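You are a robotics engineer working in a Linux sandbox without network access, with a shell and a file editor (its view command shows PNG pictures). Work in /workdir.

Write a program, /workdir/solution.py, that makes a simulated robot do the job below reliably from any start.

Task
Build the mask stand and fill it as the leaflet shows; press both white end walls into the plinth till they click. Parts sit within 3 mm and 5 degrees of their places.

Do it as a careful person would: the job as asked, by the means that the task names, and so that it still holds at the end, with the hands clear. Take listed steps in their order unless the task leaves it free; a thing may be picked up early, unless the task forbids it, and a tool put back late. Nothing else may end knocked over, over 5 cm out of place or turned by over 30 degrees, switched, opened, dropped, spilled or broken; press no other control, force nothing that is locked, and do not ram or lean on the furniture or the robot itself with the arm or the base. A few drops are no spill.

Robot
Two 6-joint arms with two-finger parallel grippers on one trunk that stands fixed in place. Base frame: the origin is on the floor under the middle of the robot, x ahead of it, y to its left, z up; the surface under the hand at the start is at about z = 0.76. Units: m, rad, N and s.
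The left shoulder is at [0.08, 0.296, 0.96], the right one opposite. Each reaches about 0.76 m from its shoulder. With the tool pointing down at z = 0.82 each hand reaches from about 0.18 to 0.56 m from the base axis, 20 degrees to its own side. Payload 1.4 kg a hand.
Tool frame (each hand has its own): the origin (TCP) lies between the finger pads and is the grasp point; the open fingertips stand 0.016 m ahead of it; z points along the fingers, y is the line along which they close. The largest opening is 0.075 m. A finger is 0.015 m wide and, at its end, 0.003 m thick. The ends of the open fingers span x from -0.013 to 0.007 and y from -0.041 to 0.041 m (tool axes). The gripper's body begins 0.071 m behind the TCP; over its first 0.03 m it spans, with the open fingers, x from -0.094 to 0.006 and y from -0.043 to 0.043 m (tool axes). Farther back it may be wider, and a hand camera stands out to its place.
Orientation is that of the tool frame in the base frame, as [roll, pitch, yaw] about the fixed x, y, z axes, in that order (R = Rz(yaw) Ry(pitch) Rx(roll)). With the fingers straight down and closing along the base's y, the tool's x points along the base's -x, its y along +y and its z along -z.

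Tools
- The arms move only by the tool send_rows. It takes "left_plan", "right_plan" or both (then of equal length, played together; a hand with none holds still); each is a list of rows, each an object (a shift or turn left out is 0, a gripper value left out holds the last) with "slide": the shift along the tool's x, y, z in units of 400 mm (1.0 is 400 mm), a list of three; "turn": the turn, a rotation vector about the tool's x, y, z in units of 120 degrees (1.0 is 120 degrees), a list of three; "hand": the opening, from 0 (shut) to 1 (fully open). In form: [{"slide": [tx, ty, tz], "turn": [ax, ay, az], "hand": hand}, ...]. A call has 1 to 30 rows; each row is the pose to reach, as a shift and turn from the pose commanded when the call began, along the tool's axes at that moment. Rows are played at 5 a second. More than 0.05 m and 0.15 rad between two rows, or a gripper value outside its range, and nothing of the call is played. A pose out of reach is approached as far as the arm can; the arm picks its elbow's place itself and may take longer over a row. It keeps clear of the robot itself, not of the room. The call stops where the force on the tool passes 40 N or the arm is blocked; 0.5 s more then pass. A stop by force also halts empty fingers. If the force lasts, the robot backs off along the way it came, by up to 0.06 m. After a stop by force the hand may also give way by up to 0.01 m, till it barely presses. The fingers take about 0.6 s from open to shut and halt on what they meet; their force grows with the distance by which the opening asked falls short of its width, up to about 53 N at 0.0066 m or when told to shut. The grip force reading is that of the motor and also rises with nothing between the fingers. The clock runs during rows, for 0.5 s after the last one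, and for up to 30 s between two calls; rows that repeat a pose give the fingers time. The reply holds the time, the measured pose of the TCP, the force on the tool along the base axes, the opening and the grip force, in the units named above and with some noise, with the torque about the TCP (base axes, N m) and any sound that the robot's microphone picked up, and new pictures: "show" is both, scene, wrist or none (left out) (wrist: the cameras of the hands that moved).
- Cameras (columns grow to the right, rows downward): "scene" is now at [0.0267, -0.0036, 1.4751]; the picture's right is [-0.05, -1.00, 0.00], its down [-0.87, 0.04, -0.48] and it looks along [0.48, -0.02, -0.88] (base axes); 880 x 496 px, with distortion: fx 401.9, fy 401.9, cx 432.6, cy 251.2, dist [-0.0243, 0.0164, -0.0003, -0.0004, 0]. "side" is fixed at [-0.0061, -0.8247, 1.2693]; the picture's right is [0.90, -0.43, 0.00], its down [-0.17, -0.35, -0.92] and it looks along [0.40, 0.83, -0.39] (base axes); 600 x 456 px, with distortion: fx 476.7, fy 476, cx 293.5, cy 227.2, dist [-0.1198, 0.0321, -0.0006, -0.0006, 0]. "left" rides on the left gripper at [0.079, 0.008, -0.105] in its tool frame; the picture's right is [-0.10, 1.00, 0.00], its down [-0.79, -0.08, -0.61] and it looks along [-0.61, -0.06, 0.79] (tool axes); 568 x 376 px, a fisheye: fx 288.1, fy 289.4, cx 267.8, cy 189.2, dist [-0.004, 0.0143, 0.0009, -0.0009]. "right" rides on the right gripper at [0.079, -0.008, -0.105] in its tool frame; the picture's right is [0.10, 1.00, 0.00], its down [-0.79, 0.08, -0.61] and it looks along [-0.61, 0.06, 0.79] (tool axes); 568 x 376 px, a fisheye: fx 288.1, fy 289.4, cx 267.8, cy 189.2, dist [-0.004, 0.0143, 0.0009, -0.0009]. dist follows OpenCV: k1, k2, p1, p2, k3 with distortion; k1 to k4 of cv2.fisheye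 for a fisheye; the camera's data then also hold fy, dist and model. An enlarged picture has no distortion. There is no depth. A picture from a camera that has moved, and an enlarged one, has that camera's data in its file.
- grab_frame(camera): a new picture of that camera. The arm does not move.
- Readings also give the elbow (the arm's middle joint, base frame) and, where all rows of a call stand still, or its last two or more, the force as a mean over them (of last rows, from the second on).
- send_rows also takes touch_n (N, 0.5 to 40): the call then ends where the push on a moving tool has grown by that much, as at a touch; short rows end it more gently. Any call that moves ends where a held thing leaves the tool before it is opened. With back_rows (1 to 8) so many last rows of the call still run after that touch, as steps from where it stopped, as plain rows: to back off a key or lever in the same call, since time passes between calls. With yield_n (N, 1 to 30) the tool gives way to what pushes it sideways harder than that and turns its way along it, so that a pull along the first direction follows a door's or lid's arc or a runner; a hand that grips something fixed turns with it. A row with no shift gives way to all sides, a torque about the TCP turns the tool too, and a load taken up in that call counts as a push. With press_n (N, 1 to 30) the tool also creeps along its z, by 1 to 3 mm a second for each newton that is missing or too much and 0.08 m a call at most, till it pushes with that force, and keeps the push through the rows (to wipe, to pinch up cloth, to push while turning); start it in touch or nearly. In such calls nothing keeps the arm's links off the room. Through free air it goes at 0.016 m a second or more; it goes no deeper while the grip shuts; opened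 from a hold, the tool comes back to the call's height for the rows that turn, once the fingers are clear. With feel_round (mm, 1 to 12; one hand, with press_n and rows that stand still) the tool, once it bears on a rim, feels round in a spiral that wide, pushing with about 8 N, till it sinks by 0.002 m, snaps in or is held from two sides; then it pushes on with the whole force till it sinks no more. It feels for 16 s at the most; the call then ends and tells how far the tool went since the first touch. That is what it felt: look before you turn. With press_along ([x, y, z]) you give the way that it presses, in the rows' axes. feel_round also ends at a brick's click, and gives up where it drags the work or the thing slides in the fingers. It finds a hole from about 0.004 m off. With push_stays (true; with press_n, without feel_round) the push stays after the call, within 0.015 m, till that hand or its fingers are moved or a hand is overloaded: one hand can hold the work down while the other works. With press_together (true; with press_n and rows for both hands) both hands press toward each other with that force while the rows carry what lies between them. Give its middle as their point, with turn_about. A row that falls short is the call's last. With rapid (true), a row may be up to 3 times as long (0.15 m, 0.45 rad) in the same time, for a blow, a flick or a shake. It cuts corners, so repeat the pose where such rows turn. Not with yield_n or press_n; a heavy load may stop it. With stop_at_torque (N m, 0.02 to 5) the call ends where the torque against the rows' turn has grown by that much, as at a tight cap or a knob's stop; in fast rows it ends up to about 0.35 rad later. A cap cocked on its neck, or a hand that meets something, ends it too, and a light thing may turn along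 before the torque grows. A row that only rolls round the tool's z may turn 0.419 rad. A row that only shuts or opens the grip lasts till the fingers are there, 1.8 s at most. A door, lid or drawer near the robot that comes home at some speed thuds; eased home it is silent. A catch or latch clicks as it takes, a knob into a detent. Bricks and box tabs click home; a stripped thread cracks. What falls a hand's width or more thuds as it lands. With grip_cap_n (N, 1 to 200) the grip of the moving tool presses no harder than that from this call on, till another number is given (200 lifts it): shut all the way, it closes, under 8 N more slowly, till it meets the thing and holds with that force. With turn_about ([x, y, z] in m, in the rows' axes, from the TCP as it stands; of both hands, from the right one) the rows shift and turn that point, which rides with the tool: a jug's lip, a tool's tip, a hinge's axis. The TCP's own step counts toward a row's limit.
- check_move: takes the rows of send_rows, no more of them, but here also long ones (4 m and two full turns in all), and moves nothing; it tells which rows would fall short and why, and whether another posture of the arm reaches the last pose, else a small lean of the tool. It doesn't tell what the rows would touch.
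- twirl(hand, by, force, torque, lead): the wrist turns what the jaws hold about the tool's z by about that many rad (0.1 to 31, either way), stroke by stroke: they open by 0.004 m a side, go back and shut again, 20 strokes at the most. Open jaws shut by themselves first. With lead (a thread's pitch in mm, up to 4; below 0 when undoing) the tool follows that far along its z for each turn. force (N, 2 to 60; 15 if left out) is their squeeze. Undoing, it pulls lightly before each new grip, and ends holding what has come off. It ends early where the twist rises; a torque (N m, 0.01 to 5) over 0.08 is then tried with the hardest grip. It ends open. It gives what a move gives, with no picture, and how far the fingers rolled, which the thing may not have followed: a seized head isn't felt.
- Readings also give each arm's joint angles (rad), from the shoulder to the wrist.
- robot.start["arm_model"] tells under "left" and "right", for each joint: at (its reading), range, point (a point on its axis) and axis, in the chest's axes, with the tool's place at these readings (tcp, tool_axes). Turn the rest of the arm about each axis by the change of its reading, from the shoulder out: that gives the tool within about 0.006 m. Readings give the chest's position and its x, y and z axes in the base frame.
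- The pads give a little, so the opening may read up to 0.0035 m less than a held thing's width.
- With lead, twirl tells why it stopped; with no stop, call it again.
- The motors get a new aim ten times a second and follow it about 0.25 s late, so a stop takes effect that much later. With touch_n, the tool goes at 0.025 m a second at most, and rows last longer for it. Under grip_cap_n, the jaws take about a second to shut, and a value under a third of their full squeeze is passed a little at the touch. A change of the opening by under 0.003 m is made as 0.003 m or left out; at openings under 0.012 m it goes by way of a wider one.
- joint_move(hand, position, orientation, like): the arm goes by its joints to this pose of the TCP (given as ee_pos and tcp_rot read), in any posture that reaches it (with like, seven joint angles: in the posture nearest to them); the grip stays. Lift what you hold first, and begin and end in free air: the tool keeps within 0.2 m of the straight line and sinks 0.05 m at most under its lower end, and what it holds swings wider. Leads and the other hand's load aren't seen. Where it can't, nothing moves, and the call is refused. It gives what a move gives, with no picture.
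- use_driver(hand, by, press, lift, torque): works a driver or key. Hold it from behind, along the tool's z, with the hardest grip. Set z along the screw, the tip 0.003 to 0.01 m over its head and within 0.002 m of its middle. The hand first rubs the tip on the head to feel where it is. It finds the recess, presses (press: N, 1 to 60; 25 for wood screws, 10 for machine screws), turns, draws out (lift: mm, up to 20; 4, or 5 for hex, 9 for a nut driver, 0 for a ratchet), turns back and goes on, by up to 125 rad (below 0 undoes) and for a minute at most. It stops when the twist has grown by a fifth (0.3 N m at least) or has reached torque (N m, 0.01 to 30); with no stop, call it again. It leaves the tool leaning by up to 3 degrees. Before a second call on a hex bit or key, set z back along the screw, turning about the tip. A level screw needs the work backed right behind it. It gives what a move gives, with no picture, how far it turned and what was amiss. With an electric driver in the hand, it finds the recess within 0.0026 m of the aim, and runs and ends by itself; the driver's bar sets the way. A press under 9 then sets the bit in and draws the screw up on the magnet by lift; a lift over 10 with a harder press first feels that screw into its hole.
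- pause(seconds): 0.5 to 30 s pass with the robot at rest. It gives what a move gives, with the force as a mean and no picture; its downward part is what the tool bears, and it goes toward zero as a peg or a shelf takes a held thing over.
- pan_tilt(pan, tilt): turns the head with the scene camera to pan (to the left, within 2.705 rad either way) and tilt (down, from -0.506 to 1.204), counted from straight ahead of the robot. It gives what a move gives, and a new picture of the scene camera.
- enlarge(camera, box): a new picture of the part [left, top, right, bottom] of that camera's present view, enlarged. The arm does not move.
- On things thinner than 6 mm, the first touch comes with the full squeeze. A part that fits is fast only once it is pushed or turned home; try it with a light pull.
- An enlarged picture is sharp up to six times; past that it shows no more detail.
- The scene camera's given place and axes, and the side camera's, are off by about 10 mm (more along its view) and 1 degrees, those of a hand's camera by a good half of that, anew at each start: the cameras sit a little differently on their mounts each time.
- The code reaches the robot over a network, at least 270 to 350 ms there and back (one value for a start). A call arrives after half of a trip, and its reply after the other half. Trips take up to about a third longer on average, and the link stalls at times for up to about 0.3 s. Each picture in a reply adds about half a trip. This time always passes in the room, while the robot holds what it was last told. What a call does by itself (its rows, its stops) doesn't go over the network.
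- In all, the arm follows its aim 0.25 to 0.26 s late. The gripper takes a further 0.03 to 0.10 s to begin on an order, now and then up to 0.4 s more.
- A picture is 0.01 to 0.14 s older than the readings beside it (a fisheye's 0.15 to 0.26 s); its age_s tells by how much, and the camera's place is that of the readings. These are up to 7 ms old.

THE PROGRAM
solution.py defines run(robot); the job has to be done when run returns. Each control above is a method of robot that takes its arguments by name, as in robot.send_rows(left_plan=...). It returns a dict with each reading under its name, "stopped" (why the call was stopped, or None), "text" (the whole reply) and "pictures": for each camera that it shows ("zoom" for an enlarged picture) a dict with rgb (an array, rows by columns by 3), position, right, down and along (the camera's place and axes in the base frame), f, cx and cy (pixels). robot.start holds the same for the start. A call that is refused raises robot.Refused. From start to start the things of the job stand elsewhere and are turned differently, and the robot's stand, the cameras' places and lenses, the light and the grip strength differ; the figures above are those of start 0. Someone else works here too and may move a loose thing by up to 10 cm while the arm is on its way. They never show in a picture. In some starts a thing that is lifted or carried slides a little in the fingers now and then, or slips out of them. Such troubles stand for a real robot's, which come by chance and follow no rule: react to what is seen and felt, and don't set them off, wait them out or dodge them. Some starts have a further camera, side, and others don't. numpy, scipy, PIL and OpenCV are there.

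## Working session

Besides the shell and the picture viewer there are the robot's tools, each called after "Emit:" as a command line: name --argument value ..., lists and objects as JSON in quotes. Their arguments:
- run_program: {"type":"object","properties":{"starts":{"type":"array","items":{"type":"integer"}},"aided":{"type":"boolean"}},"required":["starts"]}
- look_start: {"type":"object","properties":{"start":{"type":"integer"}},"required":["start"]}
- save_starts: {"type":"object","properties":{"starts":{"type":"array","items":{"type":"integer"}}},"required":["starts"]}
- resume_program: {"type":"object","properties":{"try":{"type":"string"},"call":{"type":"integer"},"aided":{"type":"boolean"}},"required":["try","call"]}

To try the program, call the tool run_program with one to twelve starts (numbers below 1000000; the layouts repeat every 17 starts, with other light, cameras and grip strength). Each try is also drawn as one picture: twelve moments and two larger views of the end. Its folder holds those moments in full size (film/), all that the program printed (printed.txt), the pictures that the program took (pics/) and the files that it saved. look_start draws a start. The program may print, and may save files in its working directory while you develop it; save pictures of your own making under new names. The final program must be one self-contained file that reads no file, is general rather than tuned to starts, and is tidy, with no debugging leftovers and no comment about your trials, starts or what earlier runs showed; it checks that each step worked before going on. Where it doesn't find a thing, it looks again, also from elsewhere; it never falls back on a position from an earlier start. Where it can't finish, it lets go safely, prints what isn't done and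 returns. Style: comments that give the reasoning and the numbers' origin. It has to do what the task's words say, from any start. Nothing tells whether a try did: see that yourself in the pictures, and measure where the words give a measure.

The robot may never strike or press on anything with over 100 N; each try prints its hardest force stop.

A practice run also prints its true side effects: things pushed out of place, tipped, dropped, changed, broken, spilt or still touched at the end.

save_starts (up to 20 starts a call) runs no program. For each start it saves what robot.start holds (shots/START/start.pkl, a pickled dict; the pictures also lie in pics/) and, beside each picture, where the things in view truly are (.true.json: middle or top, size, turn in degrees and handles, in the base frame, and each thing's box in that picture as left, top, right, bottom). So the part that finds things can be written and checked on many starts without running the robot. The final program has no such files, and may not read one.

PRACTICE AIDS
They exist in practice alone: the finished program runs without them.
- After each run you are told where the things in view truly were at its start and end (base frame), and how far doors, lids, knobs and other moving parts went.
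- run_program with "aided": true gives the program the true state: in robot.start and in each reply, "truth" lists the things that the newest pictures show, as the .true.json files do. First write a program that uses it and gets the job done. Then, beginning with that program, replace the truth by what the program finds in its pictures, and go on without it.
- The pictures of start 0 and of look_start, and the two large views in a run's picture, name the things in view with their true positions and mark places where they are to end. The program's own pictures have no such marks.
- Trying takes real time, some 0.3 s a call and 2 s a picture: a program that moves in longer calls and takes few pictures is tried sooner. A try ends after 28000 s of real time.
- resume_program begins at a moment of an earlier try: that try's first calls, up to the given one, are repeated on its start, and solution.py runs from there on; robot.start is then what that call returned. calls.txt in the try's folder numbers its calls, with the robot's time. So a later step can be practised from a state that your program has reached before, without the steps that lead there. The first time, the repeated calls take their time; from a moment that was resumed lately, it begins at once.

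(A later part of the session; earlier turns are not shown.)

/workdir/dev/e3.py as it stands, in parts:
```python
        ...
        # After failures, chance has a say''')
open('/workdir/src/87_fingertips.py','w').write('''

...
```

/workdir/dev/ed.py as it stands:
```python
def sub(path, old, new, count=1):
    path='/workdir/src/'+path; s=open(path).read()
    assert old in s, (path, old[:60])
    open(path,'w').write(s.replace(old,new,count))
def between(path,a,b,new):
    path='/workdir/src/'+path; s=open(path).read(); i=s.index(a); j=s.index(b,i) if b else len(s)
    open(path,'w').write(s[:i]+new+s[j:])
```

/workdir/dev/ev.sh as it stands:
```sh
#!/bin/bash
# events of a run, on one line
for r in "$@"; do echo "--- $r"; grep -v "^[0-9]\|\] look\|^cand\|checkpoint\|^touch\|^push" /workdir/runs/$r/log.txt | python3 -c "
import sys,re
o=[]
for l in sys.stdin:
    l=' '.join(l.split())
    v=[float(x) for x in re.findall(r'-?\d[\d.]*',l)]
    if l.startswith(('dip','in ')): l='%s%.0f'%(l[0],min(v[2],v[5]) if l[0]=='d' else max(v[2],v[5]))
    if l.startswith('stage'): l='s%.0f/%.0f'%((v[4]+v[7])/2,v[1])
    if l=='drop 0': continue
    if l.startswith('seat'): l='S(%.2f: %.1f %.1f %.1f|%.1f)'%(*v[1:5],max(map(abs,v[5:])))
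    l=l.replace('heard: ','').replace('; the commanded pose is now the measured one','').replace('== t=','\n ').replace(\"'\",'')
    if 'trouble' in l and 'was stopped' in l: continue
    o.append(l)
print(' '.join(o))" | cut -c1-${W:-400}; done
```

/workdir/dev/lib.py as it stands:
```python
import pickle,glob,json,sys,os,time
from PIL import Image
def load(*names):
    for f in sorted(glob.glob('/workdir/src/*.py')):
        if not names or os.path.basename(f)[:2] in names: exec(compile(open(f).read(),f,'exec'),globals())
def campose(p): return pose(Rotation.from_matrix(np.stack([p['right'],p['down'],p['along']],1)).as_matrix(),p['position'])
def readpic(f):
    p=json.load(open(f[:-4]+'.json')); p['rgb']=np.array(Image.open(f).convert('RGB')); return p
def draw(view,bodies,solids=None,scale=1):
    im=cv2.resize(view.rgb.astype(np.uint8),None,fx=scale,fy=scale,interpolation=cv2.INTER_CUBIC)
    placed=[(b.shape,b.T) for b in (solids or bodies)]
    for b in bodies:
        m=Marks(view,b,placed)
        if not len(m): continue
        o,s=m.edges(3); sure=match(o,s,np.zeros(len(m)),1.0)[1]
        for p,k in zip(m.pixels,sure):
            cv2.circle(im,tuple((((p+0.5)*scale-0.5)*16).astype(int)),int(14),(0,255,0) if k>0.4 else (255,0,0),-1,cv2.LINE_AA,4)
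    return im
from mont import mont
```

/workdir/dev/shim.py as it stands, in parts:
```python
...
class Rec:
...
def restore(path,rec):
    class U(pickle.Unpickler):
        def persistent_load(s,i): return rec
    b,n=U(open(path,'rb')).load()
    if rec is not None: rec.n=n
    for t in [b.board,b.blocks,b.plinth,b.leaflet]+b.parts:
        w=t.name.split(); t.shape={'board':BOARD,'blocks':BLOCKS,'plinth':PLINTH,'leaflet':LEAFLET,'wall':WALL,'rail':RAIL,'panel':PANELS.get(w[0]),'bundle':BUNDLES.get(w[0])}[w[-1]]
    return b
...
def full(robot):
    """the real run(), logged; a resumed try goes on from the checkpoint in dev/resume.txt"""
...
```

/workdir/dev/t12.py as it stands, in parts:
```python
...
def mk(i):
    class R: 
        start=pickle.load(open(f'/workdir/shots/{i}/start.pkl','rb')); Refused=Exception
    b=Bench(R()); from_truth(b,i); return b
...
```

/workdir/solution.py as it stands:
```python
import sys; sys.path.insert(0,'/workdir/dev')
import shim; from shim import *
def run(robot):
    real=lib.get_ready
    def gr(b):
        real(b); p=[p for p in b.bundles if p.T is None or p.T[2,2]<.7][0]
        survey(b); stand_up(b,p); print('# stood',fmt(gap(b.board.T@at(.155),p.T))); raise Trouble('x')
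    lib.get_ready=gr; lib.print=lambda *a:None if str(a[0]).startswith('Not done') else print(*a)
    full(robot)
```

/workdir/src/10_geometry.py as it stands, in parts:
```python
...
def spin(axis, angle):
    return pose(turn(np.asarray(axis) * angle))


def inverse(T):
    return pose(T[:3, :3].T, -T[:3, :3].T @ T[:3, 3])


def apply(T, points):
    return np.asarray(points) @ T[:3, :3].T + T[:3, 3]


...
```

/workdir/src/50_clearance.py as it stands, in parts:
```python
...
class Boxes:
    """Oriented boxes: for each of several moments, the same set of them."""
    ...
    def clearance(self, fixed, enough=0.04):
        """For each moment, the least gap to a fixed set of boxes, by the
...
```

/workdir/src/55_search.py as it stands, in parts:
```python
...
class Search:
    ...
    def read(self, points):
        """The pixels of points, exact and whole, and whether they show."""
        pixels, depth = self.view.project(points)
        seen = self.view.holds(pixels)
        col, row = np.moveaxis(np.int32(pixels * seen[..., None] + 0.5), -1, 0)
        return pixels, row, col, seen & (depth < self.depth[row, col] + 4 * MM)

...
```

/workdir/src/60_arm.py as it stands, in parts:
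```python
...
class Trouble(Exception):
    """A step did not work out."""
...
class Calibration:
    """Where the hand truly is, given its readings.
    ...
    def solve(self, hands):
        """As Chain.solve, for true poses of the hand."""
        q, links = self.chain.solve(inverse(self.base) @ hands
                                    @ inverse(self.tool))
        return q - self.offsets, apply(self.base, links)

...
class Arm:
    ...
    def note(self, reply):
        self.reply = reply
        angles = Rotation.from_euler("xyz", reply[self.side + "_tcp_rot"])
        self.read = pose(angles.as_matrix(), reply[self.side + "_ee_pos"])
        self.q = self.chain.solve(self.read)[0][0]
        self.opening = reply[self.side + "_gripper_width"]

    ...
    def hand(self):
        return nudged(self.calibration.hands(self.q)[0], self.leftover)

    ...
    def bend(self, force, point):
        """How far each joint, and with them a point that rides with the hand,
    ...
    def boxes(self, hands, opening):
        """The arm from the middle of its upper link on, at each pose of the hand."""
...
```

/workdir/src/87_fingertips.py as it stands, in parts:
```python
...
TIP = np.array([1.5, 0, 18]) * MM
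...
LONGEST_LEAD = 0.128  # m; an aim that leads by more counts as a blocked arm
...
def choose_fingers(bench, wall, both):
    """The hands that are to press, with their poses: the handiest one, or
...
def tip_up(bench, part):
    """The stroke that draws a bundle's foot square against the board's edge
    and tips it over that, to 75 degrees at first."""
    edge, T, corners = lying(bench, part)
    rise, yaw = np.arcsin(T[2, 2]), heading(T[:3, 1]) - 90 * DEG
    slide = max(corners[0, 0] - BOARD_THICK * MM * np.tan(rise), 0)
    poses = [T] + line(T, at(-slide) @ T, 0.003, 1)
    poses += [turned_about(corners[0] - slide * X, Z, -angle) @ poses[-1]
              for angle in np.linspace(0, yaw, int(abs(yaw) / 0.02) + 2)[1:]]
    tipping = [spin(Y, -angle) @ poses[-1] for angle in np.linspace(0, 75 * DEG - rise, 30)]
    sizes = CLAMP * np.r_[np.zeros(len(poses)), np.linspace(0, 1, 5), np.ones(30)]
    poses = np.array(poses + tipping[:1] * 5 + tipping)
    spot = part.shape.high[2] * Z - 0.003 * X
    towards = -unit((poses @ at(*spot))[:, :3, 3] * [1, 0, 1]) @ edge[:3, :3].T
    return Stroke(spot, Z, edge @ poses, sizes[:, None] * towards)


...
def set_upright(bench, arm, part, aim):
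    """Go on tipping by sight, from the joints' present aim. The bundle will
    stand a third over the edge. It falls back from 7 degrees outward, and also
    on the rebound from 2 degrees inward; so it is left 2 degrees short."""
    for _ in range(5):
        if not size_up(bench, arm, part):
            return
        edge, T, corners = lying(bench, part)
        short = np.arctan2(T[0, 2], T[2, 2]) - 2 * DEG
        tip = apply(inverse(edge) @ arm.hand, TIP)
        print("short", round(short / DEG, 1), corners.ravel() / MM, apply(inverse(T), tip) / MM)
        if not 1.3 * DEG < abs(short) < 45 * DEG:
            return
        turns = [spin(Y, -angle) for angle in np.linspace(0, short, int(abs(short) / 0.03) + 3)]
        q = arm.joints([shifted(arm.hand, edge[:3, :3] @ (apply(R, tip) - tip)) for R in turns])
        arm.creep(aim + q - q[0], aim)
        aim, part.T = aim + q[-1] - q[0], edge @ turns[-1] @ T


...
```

View /workdir/v/a.png

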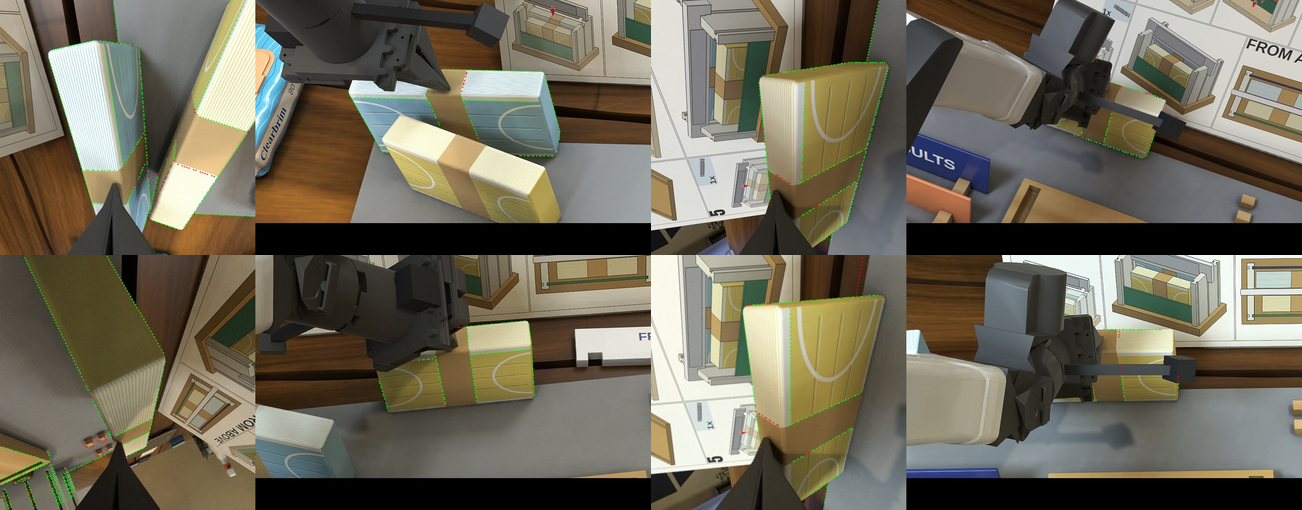

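```bash
cd /workdir/dev; python3 - <<'E'
from ed import *
F='87_fingertips.py'
sub(F,'part.shape.high[2] * Z - 0.003 * X','part.shape.high[2] * Z - MM * X')
sub(F,'''    stand a third over the edge. It falls back from 7 degrees outward, and also
    on the rebound from 2 degrees inward; so it is left 2 degrees short."""''','''    stand up to 13 mm over the edge. It falls back from 4 degrees outward, and
    also on the rebound from 1 degree inward; so it is left a degree short."""''')
sub(F,'T[2, 2]) - 2 * DEG','T[2, 2]) - DEG')
sub(F,'if not 1.3 * DEG < abs(short)','if not 1.5 * DEG < abs(short)')
sub(F,'''        turns = [spin(Y, -angle) for angle in np.linspace(0, short, int''','''        short *= 0.85  # it goes easier towards the end
        turns = [spin(Y, -angle) for angle in np.linspace(0, short, int''')
E
cat > t32.py <<'E'
from t12 import *
for i in map(int,sys.argv[1:]):
    b=mk(i)
    for w in b.walls: w.T=b.plinth.T@w.place
    for w in b.walls:
        t=time.time(); h=choose_fingers(b,w,True); s=''
        for a,H in h.items():
            a.q=a.calibration.solve(H)[0][0]
            s+=' %s y%.0f z%s cap %.0f'%(a.side,apply(inverse(w.T)@H,TIP)[1]/MM,H[:3,2],LONGEST_LEAD/np.linalg.norm(a.bend(Z,a.hand[:3,3])[1]))
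        print(i,w.name,s,'%.1fs'%(time.time()-t))
E
python3 t32.py 0 4 9 11 15
```

```text
0 left wall  left y-28 z[-0.   -0.5  -0.87] cap 39 right y28 z[ 0.25  0.26 -0.93] cap 25 3.4s
0 right wall  left y-28 z[-0.   -0.5  -0.87] cap 23 right y28 z[ 0.25  0.26 -0.93] cap 33 2.3s
4 left wall  left y-28 z[-0.   -0.26 -0.97] cap 28 right y28 z[ 0.22  0.5  -0.84] cap 15 0.3s
4 right wall  left y28 z[ 0.25 -0.26 -0.93] cap 20 right y-28 z[ 0.    0.5  -0.87] cap 23 0.3s
9 left wall  left y28 z[ 0.25 -0.26 -0.93] cap 23 right y-28 z[ 0.    0.5  -0.87] cap 29 1.4s
9 right wall  left y28 z[ 0.22 -0.5  -0.84] cap 14 right y-28 z[ 0.    0.26 -0.97] cap 45 0.2s
11 left wall  left y-28 z[-0.   -0.5  -0.87] cap 21 right y28 z[ 0.25  0.26 -0.93] cap 21 1.5s
11 right wall  left y28 z[ 0.22 -0.5  -0.84] cap 15 right y-28 z[ 0.    0.26 -0.97] cap 30 0.1s
15 left wall  left y-28 z[-0.   -0.26 -0.97] cap 30 right y28 z[ 0.22  0.5  -0.84] cap 15 0.1s
15 right wall  left y28 z[ 0.25 -0.26 -0.93] cap 21 right y-28 z[ 0.    0.5  -0.87] cap 21 1.4s
```

```bash
cd /workdir/dev; cat > walls2.py <<'E'
import sys; sys.path.insert(0,'/workdir/dev')
import shim; from shim import *
def run(robot):
    real=lib.click_walls; po=lib.press_on
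    def cw(b): real(b); raise Trouble('walls only')
    lib.click_walls=cw; lib.ATTEMPTS=3; lib.print=lambda *a:None if str(a[0]).startswith('Not done: the') else print(*a)
    lib.press_on=lambda b,w,m,both: po(b,w,m,not both)
    full(robot)
E
cp walls2.py ../solution.py
```

```text
(no output)
```

Emit:
run_program --starts '[55,62,66,60]'

```text
start 55: the program ran to its end; ended at 402 s after 129 calls; force stops 0; side effects: none; picture: runs/039_start55/film.png
truly, at the start (base frame, m): green panel middle [0.4, 0.267, 0.794], turned -90.0 degrees; orange panel middle [0.455, 0.267, 0.8], turned -90.0 degrees; blue panel middle [0.51, 0.267, 0.806], turned -90.0 degrees; yellow mask bundle middle [0.573, 0.265, 0.813], turned -90.0 degrees; blue mask bundle middle [0.653, 0.167, 0.817], turned 68.0 degrees; header rail middle [0.361, -0.144, 0.793], turned 91.0 degrees; grooved end wall middle [0.455, -0.16, 0.836], turned -90.0 degrees; grooved end wall middle [0.455, -0.245, 0.836], turned -90.0 degrees; mask stand plinth middle [0.475, 0.02, 0.782], turned -90.0 degrees; grey parts board middle [0.515, 0.03, 0.773], turned -90.0 degrees; wet wipe pack middle [0.434, 0.538, 0.785], turned -40.0 degrees; travel wipe sachet middle [0.453, 0.588, 0.815], turned -78.0 degrees; kitchen scale tare button middle [0.654, -0.505, 0.779], slid to -0.0 (shut 0.0, open 0.002)
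truly, at the end (base frame, m): green panel middle [0.4, 0.267, 0.794], turned -90.0 degrees; orange panel middle [0.455, 0.267, 0.8], turned -90.0 degrees; blue panel middle [0.51, 0.267, 0.806], turned -90.0 degrees; yellow mask bundle middle [0.573, 0.265, 0.813], turned -90.0 degrees; blue mask bundle middle [0.653, 0.167, 0.817], turned 68.0 degrees; header rail middle [0.361, -0.144, 0.793], turned 91.0 degrees; grooved end wall middle [0.473, -0.078, 0.844], turned -91.0 degrees; grooved end wall middle [0.475, 0.118, 0.844], turned -91.0 degrees; wet wipe pack middle [0.434, 0.538, 0.785], turned -40.0 degrees; travel wipe sachet middle [0.453, 0.588, 0.815], turned -78.0 degrees; travel wipe sachet middle [0.383, 0.716, 0.766], turned -126.0 degrees; wet wipe pack middle [0.514, 0.609, 0.785], turned -37.0 degrees; travel wipe sachet middle [0.403, 0.747, 0.778], turned -114.0 degrees; wet wipe pack middle [0.602, 0.559, 0.836], turned -7.0 degrees; kitchen scale tare button middle [0.654, -0.505, 0.779], slid to -0.0 (shut 0.0, open 0.002); wet wipe pack middle [0.597, 0.698, 0.834], turned -165.0 degrees
truly, parts that move: kitchen scale tare button slides from 0 (shut) to 2 (open) mm: -0 at the start, -0 to -0 on the way, -0 at the end
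Not finished: walls only.
# end t=402 real=546 calls=129

start 62: the program ran to its end; ended at 424 s after 139 calls; force stops 0; side effects: none; picture: runs/039_start62/film.png
truly, at the start (base frame, m): green panel middle [0.4, 0.168, 0.794], turned -90.0 degrees; orange panel middle [0.455, 0.168, 0.8], turned -90.0 degrees; blue panel middle [0.51, 0.168, 0.806], turned -90.0 degrees; yellow mask bundle middle [0.576, 0.219, 0.813], turned 97.0 degrees; blue mask bundle middle [0.637, 0.165, 0.817], turned -90.0 degrees; header rail middle [0.698, -0.184, 0.773], turned 106.0 degrees; grooved end wall middle [0.455, -0.26, 0.836], turned -90.0 degrees; grooved end wall middle [0.455, -0.345, 0.836], turned -90.0 degrees; mask stand plinth middle [0.475, -0.08, 0.782], turned -90.0 degrees; grey parts board middle [0.515, -0.07, 0.773], turned -90.0 degrees; wet wipe pack middle [0.434, 0.438, 0.785], turned -40.0 degrees; travel wipe sachet middle [0.453, 0.488, 0.815], turned -78.0 degrees
truly, at the end (base frame, m): green panel middle [0.4, 0.168, 0.794], turned -90.0 degrees; orange panel middle [0.455, 0.168, 0.8], turned -90.0 degrees; blue panel middle [0.51, 0.168, 0.806], turned -90.0 degrees; yellow mask bundle middle [0.576, 0.219, 0.813], turned 97.0 degrees; blue mask bundle middle [0.637, 0.165, 0.817], turned -90.0 degrees; header rail middle [0.698, -0.184, 0.773], turned 106.0 degrees; grooved end wall middle [0.475, -0.178, 0.844], turned -90.0 degrees; grooved end wall middle [0.475, 0.018, 0.844], turned -90.0 degrees; travel wipe sachet middle [0.453, 0.488, 0.815], turned -78.0 degrees; wet wipe pack middle [0.434, 0.438, 0.785], turned -40.0 degrees; travel wipe sachet middle [0.383, 0.616, 0.766], turned -126.0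 degrees; travel wipe sachet middle [0.403, 0.647, 0.778], turned -114.0 degrees; wet wipe pack middle [0.514, 0.509, 0.785], turned -37.0 degrees; wet wipe pack middle [0.602, 0.459, 0.836], turned -7.0 degrees; wet wipe pack middle [0.597, 0.598, 0.834], turned -165.0 degrees; wet wipe pack middle [0.564, 0.606, 0.785], turned -33.0 degrees
truly, parts that move: kitchen scale tare button slides from 0 (shut) to 2 (open) mm: -0 at the start, -0 to -0 on the way, -0 at the end
Not finished: walls only.
# end t=424 real=562 calls=139

start 66: the program ran to its end; ended at 320 s after 107 calls; force stops 0; side effects: ms end1 is still touched; picture: runs/039_start66/film.png
truly, at the start (base frame, m): green panel middle [0.4, 0.317, 0.794], turned -90.0 degrees; orange panel middle [0.455, 0.317, 0.8], turned -90.0 degrees; blue panel middle [0.51, 0.318, 0.806], turned -90.0 degrees; yellow mask bundle middle [0.708, 0.13, 0.789], turned -90.0 degrees; blue mask bundle middle [0.654, 0.405, 0.817], turned -85.0 degrees; header rail middle [0.535, -0.258, 0.793], turned -14.0 degrees; grooved end wall middle [0.455, -0.11, 0.836], turned -90.0 degrees; grooved end wall middle [0.455, -0.195, 0.836], turned -90.0 degrees; wet wipe pack middle [0.434, 0.588, 0.785], turned -40.0 degrees; travel wipe sachet middle [0.453, 0.638, 0.815], turned -78.0 degrees; wet wipe pack middle [0.602, 0.609, 0.836], turned -7.0 degrees; wet wipe pack middle [0.514, 0.659, 0.785], turned -37.0 degrees; mask stand plinth middle [0.475, 0.07, 0.782], turned -90.0 degrees; kitchen scale tare button middle [0.654, -0.455, 0.779], slid to -0.0 (shut 0.0, open 0.002); grey parts board middle [0.515, 0.08, 0.773], turned -90.0 degrees; packing card middle [0.6, -0.61,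 0.76], turned -86.0 degrees
truly, at the end (base frame, m): green panel middle [0.4, 0.318, 0.794], turned -90.0 degrees; orange panel middle [0.455, 0.318, 0.8], turned -90.0 degrees; blue panel middle [0.51, 0.318, 0.806], turned -90.0 degrees; yellow mask bundle middle [0.708, 0.13, 0.789], turned -90.0 degrees; blue mask bundle middle [0.654, 0.405, 0.817], turned -85.0 degrees; header rail middle [0.535, -0.258, 0.793], turned -14.0 degrees; grooved end wall middle [0.471, -0.028, 0.845], turned -91.0 degrees; grooved end wall middle [0.474, 0.167, 0.845], turned -91.0 degrees; mask stand plinth middle [0.472, 0.071, 0.782], turned -91.0 degrees; grey parts board middle [0.515, 0.08, 0.773], turned -90.0 degrees; mask stand leaflet middle [0.835, 0.04, 0.893], turned -90.0 degrees; wet wipe pack middle [0.434, 0.588, 0.785], turned -40.0 degrees
truly, parts that move: kitchen scale tare button slides from 0 (shut) to 2 (open) mm: -0 at the start, -0 to -0 on the way, -0 at the end
Not finished: it found no way there; nothing moved.
Not done: not both walls were heard to click and stay so.
# end t=319 real=479 calls=107

start 60: the program ran to its end; ended at 374 s after 125 calls; force stops 0; side effects: none; picture: runs/039_start60/film.png
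truly, at the start (base frame, m): green panel middle [0.35, 0.117, 0.794], turned -90.0 degrees; orange panel middle [0.405, 0.117, 0.8], turned -90.0 degrees; blue panel middle [0.46, 0.117, 0.806], turned -90.0 degrees; yellow mask bundle middle [0.603, -0.12, 0.813], turned 92.0 degrees; blue mask bundle middle [0.612, 0.089, 0.817], turned 71.0 degrees; header rail middle [0.541, -0.28, 0.793], turned -94.0 degrees; grooved end wall middle [0.405, -0.31, 0.836], turned -90.0 degrees; grooved end wall middle [0.405, -0.395, 0.836], turned -90.0 degrees; travel wipe sachet middle [0.403, 0.438, 0.815], turned -78.0 degrees; wet wipe pack middle [0.384, 0.388, 0.785], turned -40.0 degrees; mask stand plinth middle [0.425, -0.13, 0.782], turned -90.0 degrees; travel wipe sachet middle [0.333, 0.566, 0.766], turned -126.0 degrees; travel wipe sachet middle [0.353, 0.597, 0.778], turned -114.0 degrees; wet wipe pack middle [0.464, 0.459, 0.785], turned -37.0 degrees; grey parts board middle [0.465, -0.12, 0.773], turned -90.0 degrees; wet wipe pack middle [0.552, 0.409, 0.836], turned -7.0 degrees
truly, at the end (base frame, m): green panel middle [0.35, 0.117, 0.794], turned -90.0 degrees; orange panel middle [0.405, 0.117, 0.8], turned -90.0 degrees; blue panel middle [0.46, 0.117, 0.806], turned -90.0 degrees; yellow mask bundle middle [0.603, -0.12, 0.813], turned 92.0 degrees; blue mask bundle middle [0.612, 0.089, 0.817], turned 71.0 degrees; header rail middle [0.541, -0.28, 0.793], turned -94.0 degrees; grooved end wall middle [0.425, -0.228, 0.844], turned -91.0 degrees; grooved end wall middle [0.426, -0.032, 0.844], turned -90.0 degrees; travel wipe sachet middle [0.403, 0.438, 0.815], turned -78.0 degrees; wet wipe pack middle [0.384, 0.388, 0.785], turned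 -40.0 degrees; travel wipe sachet middle [0.333, 0.566, 0.766], turned -126.0 degrees; travel wipe sachet middle [0.353, 0.597, 0.778], turned -114.0 degrees; wet wipe pack middle [0.464, 0.459, 0.785], turned -37.0 degrees; wet wipe pack middle [0.552, 0.409, 0.836], turned -7.0 degrees; wet wipe pack middle [0.547, 0.548, 0.834], turned -165.0 degrees; wet wipe pack middle [0.514, 0.556, 0.785], turned -33.0 degrees
truly, parts that move: kitchen scale tare button slides from 0 (shut) to 2 (open) mm: -0 at the start, -0 to -0 on the way, -0 at the end
Not finished: walls only.
# end t=374 real=505 calls=125
```

```bash
cd /workdir/dev; W=700 ./ev.sh 039_start55 039_start62 039_start60 039_start66 | cut -c1-700; grep -n "^touch\|^push\|heard\|stopped" ../runs/039_start66/log.txt | cut -c1-170 | tail -22; tail -8 ../runs/039_start66/calls.txt; tail -6 ../runs/039_start66/log.txt | cut -c1-220
```

```text
--- 039_start55

 64 [left wall] plan left wall 2.1 skid 0.34 6 d-11 i-9 S(0.82: 2.0 0.9 0.5|0.6) 
 167 [right wall] plan right wall 1.0 skid 0.23 5 d-8 i-9 S(0.91: 1.0 -0.3 0.6|0.6) [98] snap again left wall 2 24.0 [122] snap again right wall 2 24.0 Not finished: walls only. # end t=402 real=546 calls=129
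--- 039_start62

 71 [left wall] plan left wall 1.2 skid -0.26 6 d-9 i-10 S(0.90: 0.4 -0.1 1.4|0.3) 
 178 [right wall] plan right wall 1.0 skid -0.08 5 d-10 i-8 s4/1 S(0.92: 0.8 0.1 0.8|0.4) [104] snap again left wall 2 28.0 [130] snap again right wall 2 33.57784887666428 Not finished: walls only. # end t=424 real=562 calls=139
--- 039_start60

 62 [left wall] plan left wall 1.0 skid 0.17 5 d-11 i-10 S(1.00: 1.1 0.1 1.4|0.6) 
 155 [right wall] plan right wall 0.8 skid 0.06 3 d-10 i-11 S(0.93: 1.0 0.0 0.9|0.5) [95] snap again left wall 2 24.0 [117] snap again right wall 2 24.0 Not finished: walls only. # end t=374 real=505 calls=125
--- 039_start66

 64 [left wall] plan left wall 2.9 skid -0.3 6 d-7 i-6 S(0.94: -0.6 -0.2 2.3|0.2) 
 170 [right wall] plan right wall 1.2 skid 0.2 6 d-9 i-8 s4/1 S(0.86: 2.4 0.1 -0.5|0.7) 
 316 [blue panel] Not finished: it found no way there; nothing moved. Not done: not both walls were heard to click and stay so. # end t=319 real=479 calls=107
100:touch left [  0.    28.   131.42] [ 0.26 -0.   -0.97] [ 3.92 -0.66  0.6 ]
102:touch right [  0.   -28.   132.18] [-0.5   0.22 -0.84] [0.56 1.47 0.66]
103:push 12 [[2.1, 1.7, 10.9], [0.6, 0.3, 1.0]]
104:push 12 [[2.0, -0.1, 11.6], [1.4, 2.1, 0.9]]
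105:trouble the left arm was stopped: out of reach
110:Not done: not both walls were heard to click and stay so.
98 307.9 s send_rows
99 309.5 s send_rows
100 311.6 s send_rows
101 313.4 s send_rows
102 314.9 s send_rows
103 315.9 s send_rows
104 317.4 s joint_move
105 319.2 s send_rows
checkpoint 103 call 103
== t=316 ['blue panel']
Not finished: it found no way there; nothing moved.
106 l f q [0.1  0.63 1.26 1.14 1.29 1.61] move [ -795  -736   446    86   255 -1732] err [ 799  732 -447  -83 -255 1729] sag [ 1 -4 -2  1  1  3] [234.0 -308.3 -99.0 | -33.6 12.6 50.3] 
Not done: not both walls were heard to click and stay so.
# end t=319 real=479 calls=107
```

```bash
cd /workdir/dev; cat > ../solution.py <<'E'
import sys; sys.path.insert(0,'/workdir/dev')
import shim; from shim import *
def run(robot):
    b=restore('/workdir/runs/039_start66/cp_103.pkl',Rec(robot))
    for l in robot.start['text'].split('\n'):
        if 'reach' in l or 'stop' in l: print(l)
    for a in b.arms: a.note(robot.start)
    L,R=b.arms
    print('true gap',L.boxes(L.hand,0).clearance(R.boxes(R.hand,0)))
    import copy; l,r=copy.copy(L),copy.copy(R)
    for a in (l,r): a.calibration=Calibration(a.chain)
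    A,B=l.boxes(l.read,0),r.boxes(r.read,0)
    print('read gap',A.clearance(B),[(j,round(1e3*Boxes(A.middles[:,[j]],A.axes[:,[j]],A.halves[:,[j]]).clearance(B)[0])) for j in range(22)])
    for a in b.arms:
        for d in (0*Z,Z,-Z,Y,-Y,X,-X):
            t=robot.check_move(**{a.side+'_plan':[{'slide':(a.read[:3,:3].T@d*.02/.4).tolist()}]})['text']; print(a.side,d,t[30:130])
    robot.grab_frame(camera='scene')
E
```

```text
(no output)
```

Emit:
resume_program --try "039_start66" --call 102

```text
start 66: the program ran to its end; ended at 320 s after 15 calls; force stops 0; side effects: ms end1 is still touched; picture: runs/040_start66/film.png
truly, at the start (base frame, m): green panel middle [0.4, 0.317, 0.794], turned -90.0 degrees; orange panel middle [0.455, 0.317, 0.8], turned -90.0 degrees; blue panel middle [0.51, 0.318, 0.806], turned -90.0 degrees; yellow mask bundle middle [0.708, 0.13, 0.789], turned -90.0 degrees; blue mask bundle middle [0.654, 0.405, 0.817], turned -85.0 degrees; header rail middle [0.535, -0.258, 0.793], turned -14.0 degrees; grooved end wall middle [0.455, -0.11, 0.836], turned -90.0 degrees; grooved end wall middle [0.455, -0.195, 0.836], turned -90.0 degrees; wet wipe pack middle [0.434, 0.588, 0.785], turned -40.0 degrees; travel wipe sachet middle [0.453, 0.638, 0.815], turned -78.0 degrees; wet wipe pack middle [0.602, 0.609, 0.836], turned -7.0 degrees; wet wipe pack middle [0.514, 0.659, 0.785], turned -37.0 degrees; mask stand plinth middle [0.475, 0.07, 0.782], turned -90.0 degrees; kitchen scale tare button middle [0.654, -0.455, 0.779], slid to -0.0 (shut 0.0, open 0.002); grey parts board middle [0.515, 0.08, 0.773], turned -90.0 degrees; packing card middle [0.6, -0.61, 0.76], turned -86.0 degrees
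truly, at the end (base frame, m): green panel middle [0.4, 0.318, 0.794], turned -90.0 degrees; orange panel middle [0.455, 0.318, 0.8], turned -90.0 degrees; blue panel middle [0.51, 0.318, 0.806], turned -90.0 degrees; yellow mask bundle middle [0.708, 0.13, 0.789], turned -90.0 degrees; blue mask bundle middle [0.654, 0.405, 0.817], turned -85.0 degrees; header rail middle [0.535, -0.258, 0.793], turned -14.0 degrees; grooved end wall middle [0.471, -0.028, 0.845], turned -91.0 degrees; grooved end wall middle [0.474, 0.168, 0.845], turned -91.0 degrees; mask stand plinth middle [0.472, 0.071, 0.782], turned -91.0 degrees; grey parts board middle [0.515, 0.08, 0.773], turned -90.0 degrees; mask stand leaflet middle [0.835, 0.04, 0.893], turned -90.0 degrees; wet wipe pack middle [0.434, 0.588, 0.785], turned -40.0 degrees
truly, parts that move: kitchen scale tare button slides from 0 (shut) to 2 (open) mm: -0 at the start, -0 to -0 on the way, -0 at the end
right hand out of reach, approached as far as the arm can: row 3 (row 3: the arm would meet the other arm; short by 0.011 m and 0.035 rad)
true gap [0.03]
read gap [-0.01] [(0, 40), (1, 40), (2, 40), (3, 40), (4, 40), (5, 40), (6, 40), (7, 40), (8, 40), (9, 40), (10, 40), (11, 40), (12, 40), (13, 39), (14, 29), (15, 40), (16, 6), (17, -10), (18, 40), (19, 40), (20, 40), (21, 40)]
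left [0. 0. 0.] 
left [0. 0. 1.] w 1 (row 1: the arm would meet the other arm; short by 0.02 m and 0.0 rad; no clear posture reaches 
left [-0. -0. -1.] 
left [0. 1. 0.] w 1 (row 1: the arm would meet the other arm; short by 0.02 m and 0.0 rad; no clear posture reaches 
left [-0. -1. -0.] 
left [1. 0. 0.] 
left [-1. -0. -0.] w 1 (row 1: the arm would meet the other arm; short by 0.02 m and 0.0 rad; no clear posture reaches 
right [0. 0. 0.] 
right [0. 0. 1.] 
right [-0. -0. -1.] ow 1 (row 1: the arm would meet the other arm; short by 0.02 m and 0.0 rad; no clear posture reaches
right [0. 1. 0.] 
right [-0. -1. -0.] ow 1 (row 1: the arm would meet the other arm; short by 0.02 m and 0.0 rad; no clear posture reaches
right [1. 0. 0.] ow 1 (row 1: the arm would meet the other arm; short by 0.02 m and 0.0 rad; no clear posture reaches
right [-1. -0. -0.]
```

```bash
cd /workdir; ls; wc -l src/*.py; cat src/60_arm.py
```

```text
dev
pics
runs
shots
solution.py
src
start0
v
   106 src/10_geometry.py
    84 src/20_kinematics.py
   145 src/30_shapes.py
    51 src/35_parts.py
   243 src/40_vision.py
    81 src/50_clearance.py
   237 src/55_search.py
   224 src/60_arm.py
   122 src/65_route.py
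   255 src/70_bench.py
   243 src/80_grips.py
   120 src/85_survey.py
   328 src/87_fingertips.py
   343 src/90_steps.py
    61 src/99_run.py
  2643 total


# ---------------------------------------------------------------- the arms

class Trouble(Exception):
    """A step did not work out."""


class Listener:
    """The robot's controls, with a count of the sounds in their replies."""

    def __init__(self, robot):
        self.controls, self.start, self.heard = robot, robot.start, Counter()

    def call(self, control, **arguments):
        reply = getattr(self.controls, control)(**arguments)
        for sounds in re.findall(r"heard: (.*)", reply["text"]):
            self.heard.update(re.findall(r"[a-z]+", sounds))
        return reply

    @property
    def latched(self):
        """How many catches hold: each takes with a snap and springs with a pop."""
        return self.heard["snap"] - self.heard["pop"]


class Calibration:
    """Where the hand truly is, given its readings.

    The readings err by millimetres and degrees. The hand's camera shows the
    true pose; a shift of the base, offsets of the joints and a shift of the
    tool are fitted to all that it has shown.
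    """

    SPREAD = np.r_[np.array([12, 12, 3]) * MM, np.array([0.3, 0.3, 1]) * DEG,
                   np.array([1, 1, 1, 2, 2, 3]) * DEG,
                   np.ones(3) * 2 * MM, np.ones(3) * 1.5 * DEG]
    NOISE = np.r_[np.ones(3) * 1.5 * MM, np.ones(3) * 0.35 * DEG]

    def __init__(self, chain):
        self.chain = chain
        self.held, self.pull = np.diag(self.SPREAD ** -2), np.zeros(18)
        self.base, self.offsets, self.tool = np.eye(4), np.zeros(6), np.eye(4)

    def hands(self, q):
        return self.base @ self.chain.forward(q + self.offsets) @ self.tool

    def solve(self, hands):
        """As Chain.solve, for true poses of the hand."""
        q, links = self.chain.solve(inverse(self.base) @ hands
                                    @ inverse(self.tool))
        return q - self.offsets, apply(self.base, links)

    def slopes(self, q):
        T = self.chain.forward(q)[0]
        base = np.eye(6)
        base[:3, 3:] = np.cross(T[:3, 3], np.eye(3))
        return np.c_[base, self.chain.jacobian(q), np.kron(np.eye(2), T[:3, :3])]

    def learn(self, q, hand):
        A = self.slopes(q) / self.NOISE[:, None]
        known = np.linalg.solve(self.held, self.pull)
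        miss = gap(self.hands(q)[0], hand) / self.NOISE
        self.held += A.T @ A
        self.pull += A.T @ (miss + A @ known)
        base, self.offsets, tool = np.linalg.solve(self.held, self.pull).reshape(3, 6)
        self.base, self.tool = nudged(np.eye(4), base), nudged(np.eye(4), tool)

    def doubt(self, q):
        """How many millimetres and degrees the estimate may be off."""
        A = self.slopes(q)
        spread = np.sqrt(np.diag(A @ np.linalg.solve(self.held, A.T))
                         + self.NOISE ** 2)
        return spread[:3].max() / MM, spread[3:].max() / DEG


class Arm:
    """One arm, moved by true poses of its hand."""

    # Friction lets each joint rest this far (rad) either side of its aim. A
    # tremor of twice that, fading out, leaves the tool within half a
    # millimetre. Shoulder and elbow swing against each other to keep it small.
    TREMOR = np.array([4.5, 12, -10.5, 13, 9, 8]) * 1e-3
    FADE = np.linspace(2.4, 0.8, 10)
    STIFFNESS = np.array([80.0, 80, 80, 10, 10, 10])  # N m per rad
    WIDEST = 75 * MM

    def __init__(self, robot, side):
        self.robot, self.side = robot, side
        start = robot.start
        chest = pose(np.array(start["chest axes"]).T, start["chest position"])
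        self.chain = Chain(start["arm_model"][side], chest)
        self.calibration = Calibration(self.chain)
        self.note(start)
        self.lens = start["pictures"][side]
        self.mount = inverse(self.read) @ camera_pose(self.lens)
        self.camera = Body(side + " camera")
        self.order = self.read      # the pose last commanded
        self.adrift = True          # ... which is only a guess at times
        self.sag = np.zeros(6)      # aim less reading of the joints, at rest
        self.leftover = np.zeros(6)  # what the calibration misses just here
        self.load = self.grip = None  # the held part, and the hand in its frame
        self.width = 0.0            # of the part, between the fingers
        self.play_room = 0.0        # how far each finger may open from it

    def note(self, reply):
        self.reply = reply
        angles = Rotation.from_euler("xyz", reply[self.side + "_tcp_rot"])
        self.read = pose(angles.as_matrix(), reply[self.side + "_ee_pos"])
        self.q = self.chain.solve(self.read)[0][0]
        self.opening = reply[self.side + "_gripper_width"]

    @property
    def hand(self):
        return nudged(self.calibration.hands(self.q)[0], self.leftover)

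    def holds(self):
        """Whether the fingers stand as far apart as the load is wide there.
        The pads give by up to 3.5 mm."""
        return max(self.width - 5 * MM, 0.4 * MM) < self.opening < self.width + 4 * MM

    def saw_hand_at(self, hand):
        self.calibration.learn(self.q, hand)
        self.leftover = gap(self.calibration.hands(self.q)[0], hand)

    def joints(self, hands):
        return self.calibration.solve(
            np.array([nudged(T, -self.leftover) for T in hands]))[0]

    def spare(self, hands):
        return self.chain.spare(self.calibration.solve(np.asarray(hands))[0])

    def bend(self, force, point):
        """How far each joint, and with them a point that rides with the hand,
        yields to a force on that point. To push with a force, the joints'
        aims have to lead by just as much."""
        J = self.chain.jacobian(self.q)
        J = J[:3] + np.cross(J[3:].T, point - self.hand[:3, 3]).T
        turns = force @ J / self.STIFFNESS
        return turns, turns @ J.T

    def boxes(self, hands, opening):
        """The arm from the middle of its upper link on, at each pose of the hand."""
        hands = np.reshape(hands, (-1, 4, 4))
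        elbow, wrist, cross = self.calibration.solve(hands)[1].transpose(1, 0, 2)
        hinge = unit(np.cross(Z, cross - self.chain.points[0]))
        # The wrist's link runs 0.0735 m down and 0.04 m back to the crossing;
        # the sideways hinge's motor sticks out 0.1 m ahead of that.
        outward = rotated(unit(wrist - cross), hinge,
                          np.array(90 * DEG + np.arctan2(0.04, 0.0735)))
        links = (((self.chain.shoulder + elbow) / 2, elbow, 0.04),
                 (elbow, wrist, 0.036), (wrist, cross, 0.04),
                 (cross, cross + 0.07 * outward, 0.034))
        sets = [Boxes.riding(hands, hand_boxes(opening))]
        for start, end, half in links:
            along = unit(end - start)
            axes = np.stack([along, hinge, np.cross(along, hinge)], 2)
            halves = np.full(start.shape, half)
            halves[:, 0] = np.linalg.norm(end - start, axis=1) / 2 + 0.8 * half
            sets.append(Boxes((start + end)[:, None] / 2, axes[:, None],
                              halves[:, None]))
        return Boxes.join(sets)

    def play(self, aims, opening=None, **options):
        """Send rows of joint aims."""
        low, high = self.chain.limits.T
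        orders = []
        for T in self.chain.forward(np.clip(aims, low + 0.004, high - 0.004)):
            orders += line(([self.order] + orders)[-1], T, 0.048, 0.145)
        for first in range(0, len(orders), 30):
            rows = []
            for T in orders[first:first + 30]:
                step = inverse(self.order) @ T
                rows.append({"slide": (step[:3, 3] / 0.4).tolist(),
                             "turn": (turn_vector(step) / (120 * DEG)).tolist()})
                if opening is not None:
                    rows[-1]["hand"] = float(np.clip(opening / self.WIDEST, 0, 1))
            self.note(self.robot.call("send_rows", **{self.side + "_plan": rows}, **options))
            self.order = T
            if self.load:
                self.load.T = self.hand @ inverse(self.grip)
            if self.reply["stopped"] or "out of reach" in self.reply["text"]:
                self.order, self.adrift = self.read, True
                raise Trouble(f"the {self.side} arm was stopped: "
                              f"{self.reply['stopped'] or 'out of reach'}")

    def regain(self):
        """Make the commanded pose known again, by an order in the base frame."""
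        q = np.clip(self.q + self.sag, *(self.chain.limits + [0.02, -0.02]).T)
        self.order = self.chain.forward(q)[0]
        angles = Rotation.from_matrix(self.order[:3, :3]).as_euler("xyz")
        self.note(self.robot.call(
            "joint_move", hand=self.side, position=self.order[:3, 3].tolist(),
            orientation=angles.tolist(), like=np.insert(q, 2, 0).tolist()))
        self.adrift = False

    def follow(self, q, tremor=0.0, free=True, **options):
        """Go through joint angles, trembling on the way if asked, and settle
        at the last. If that is in free air, the sag is noted."""
        sizes = np.r_[np.full(len(q), tremor), self.FADE, 0]
        sizes *= (-1) ** np.arange(len(sizes))[::-1]
        q = np.vstack([q] + [q[-1]] * (len(self.FADE) + 1))
        self.play(q + self.sag + np.outer(sizes, self.TREMOR), **options)
        if free:
            self.sag += 0.45 * np.clip(q[-1] - self.q, -0.02, 0.02)

    def creep(self, q, start=None):
        """Go through joint angles with no tremor, which would shake what the
        hand touches. Instead, each moving joint's aim leads by its friction.
        A hand that is pushing starts from its aim, not from where it is."""
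        way = np.vstack([self.q if start is None else start, q, q[-1], q[-1]])
        lead = np.clip((way[3:] - way[:-3]) / 0.004, -1, 1) * abs(self.TREMOR)
        self.play(np.vstack([q + lead, q[-1] + lead[-1]]) + self.sag)

    def glide(self, goal, pace=0.012, **options):
        """Move the hand along a straight line, so many metres to a row."""
        hands = line(self.hand, goal, pace, pace * 4)
        if self.spare(hands).min() < -0.01:
            raise Trouble(f"the {self.side} arm can't reach that far")
        self.follow(self.joints(hands), **options)

    def set_opening(self, opening, **options):
        aim = self.chain.solve(self.order)[0]
        self.play(np.repeat(aim, 3, 0), opening, **options)
```

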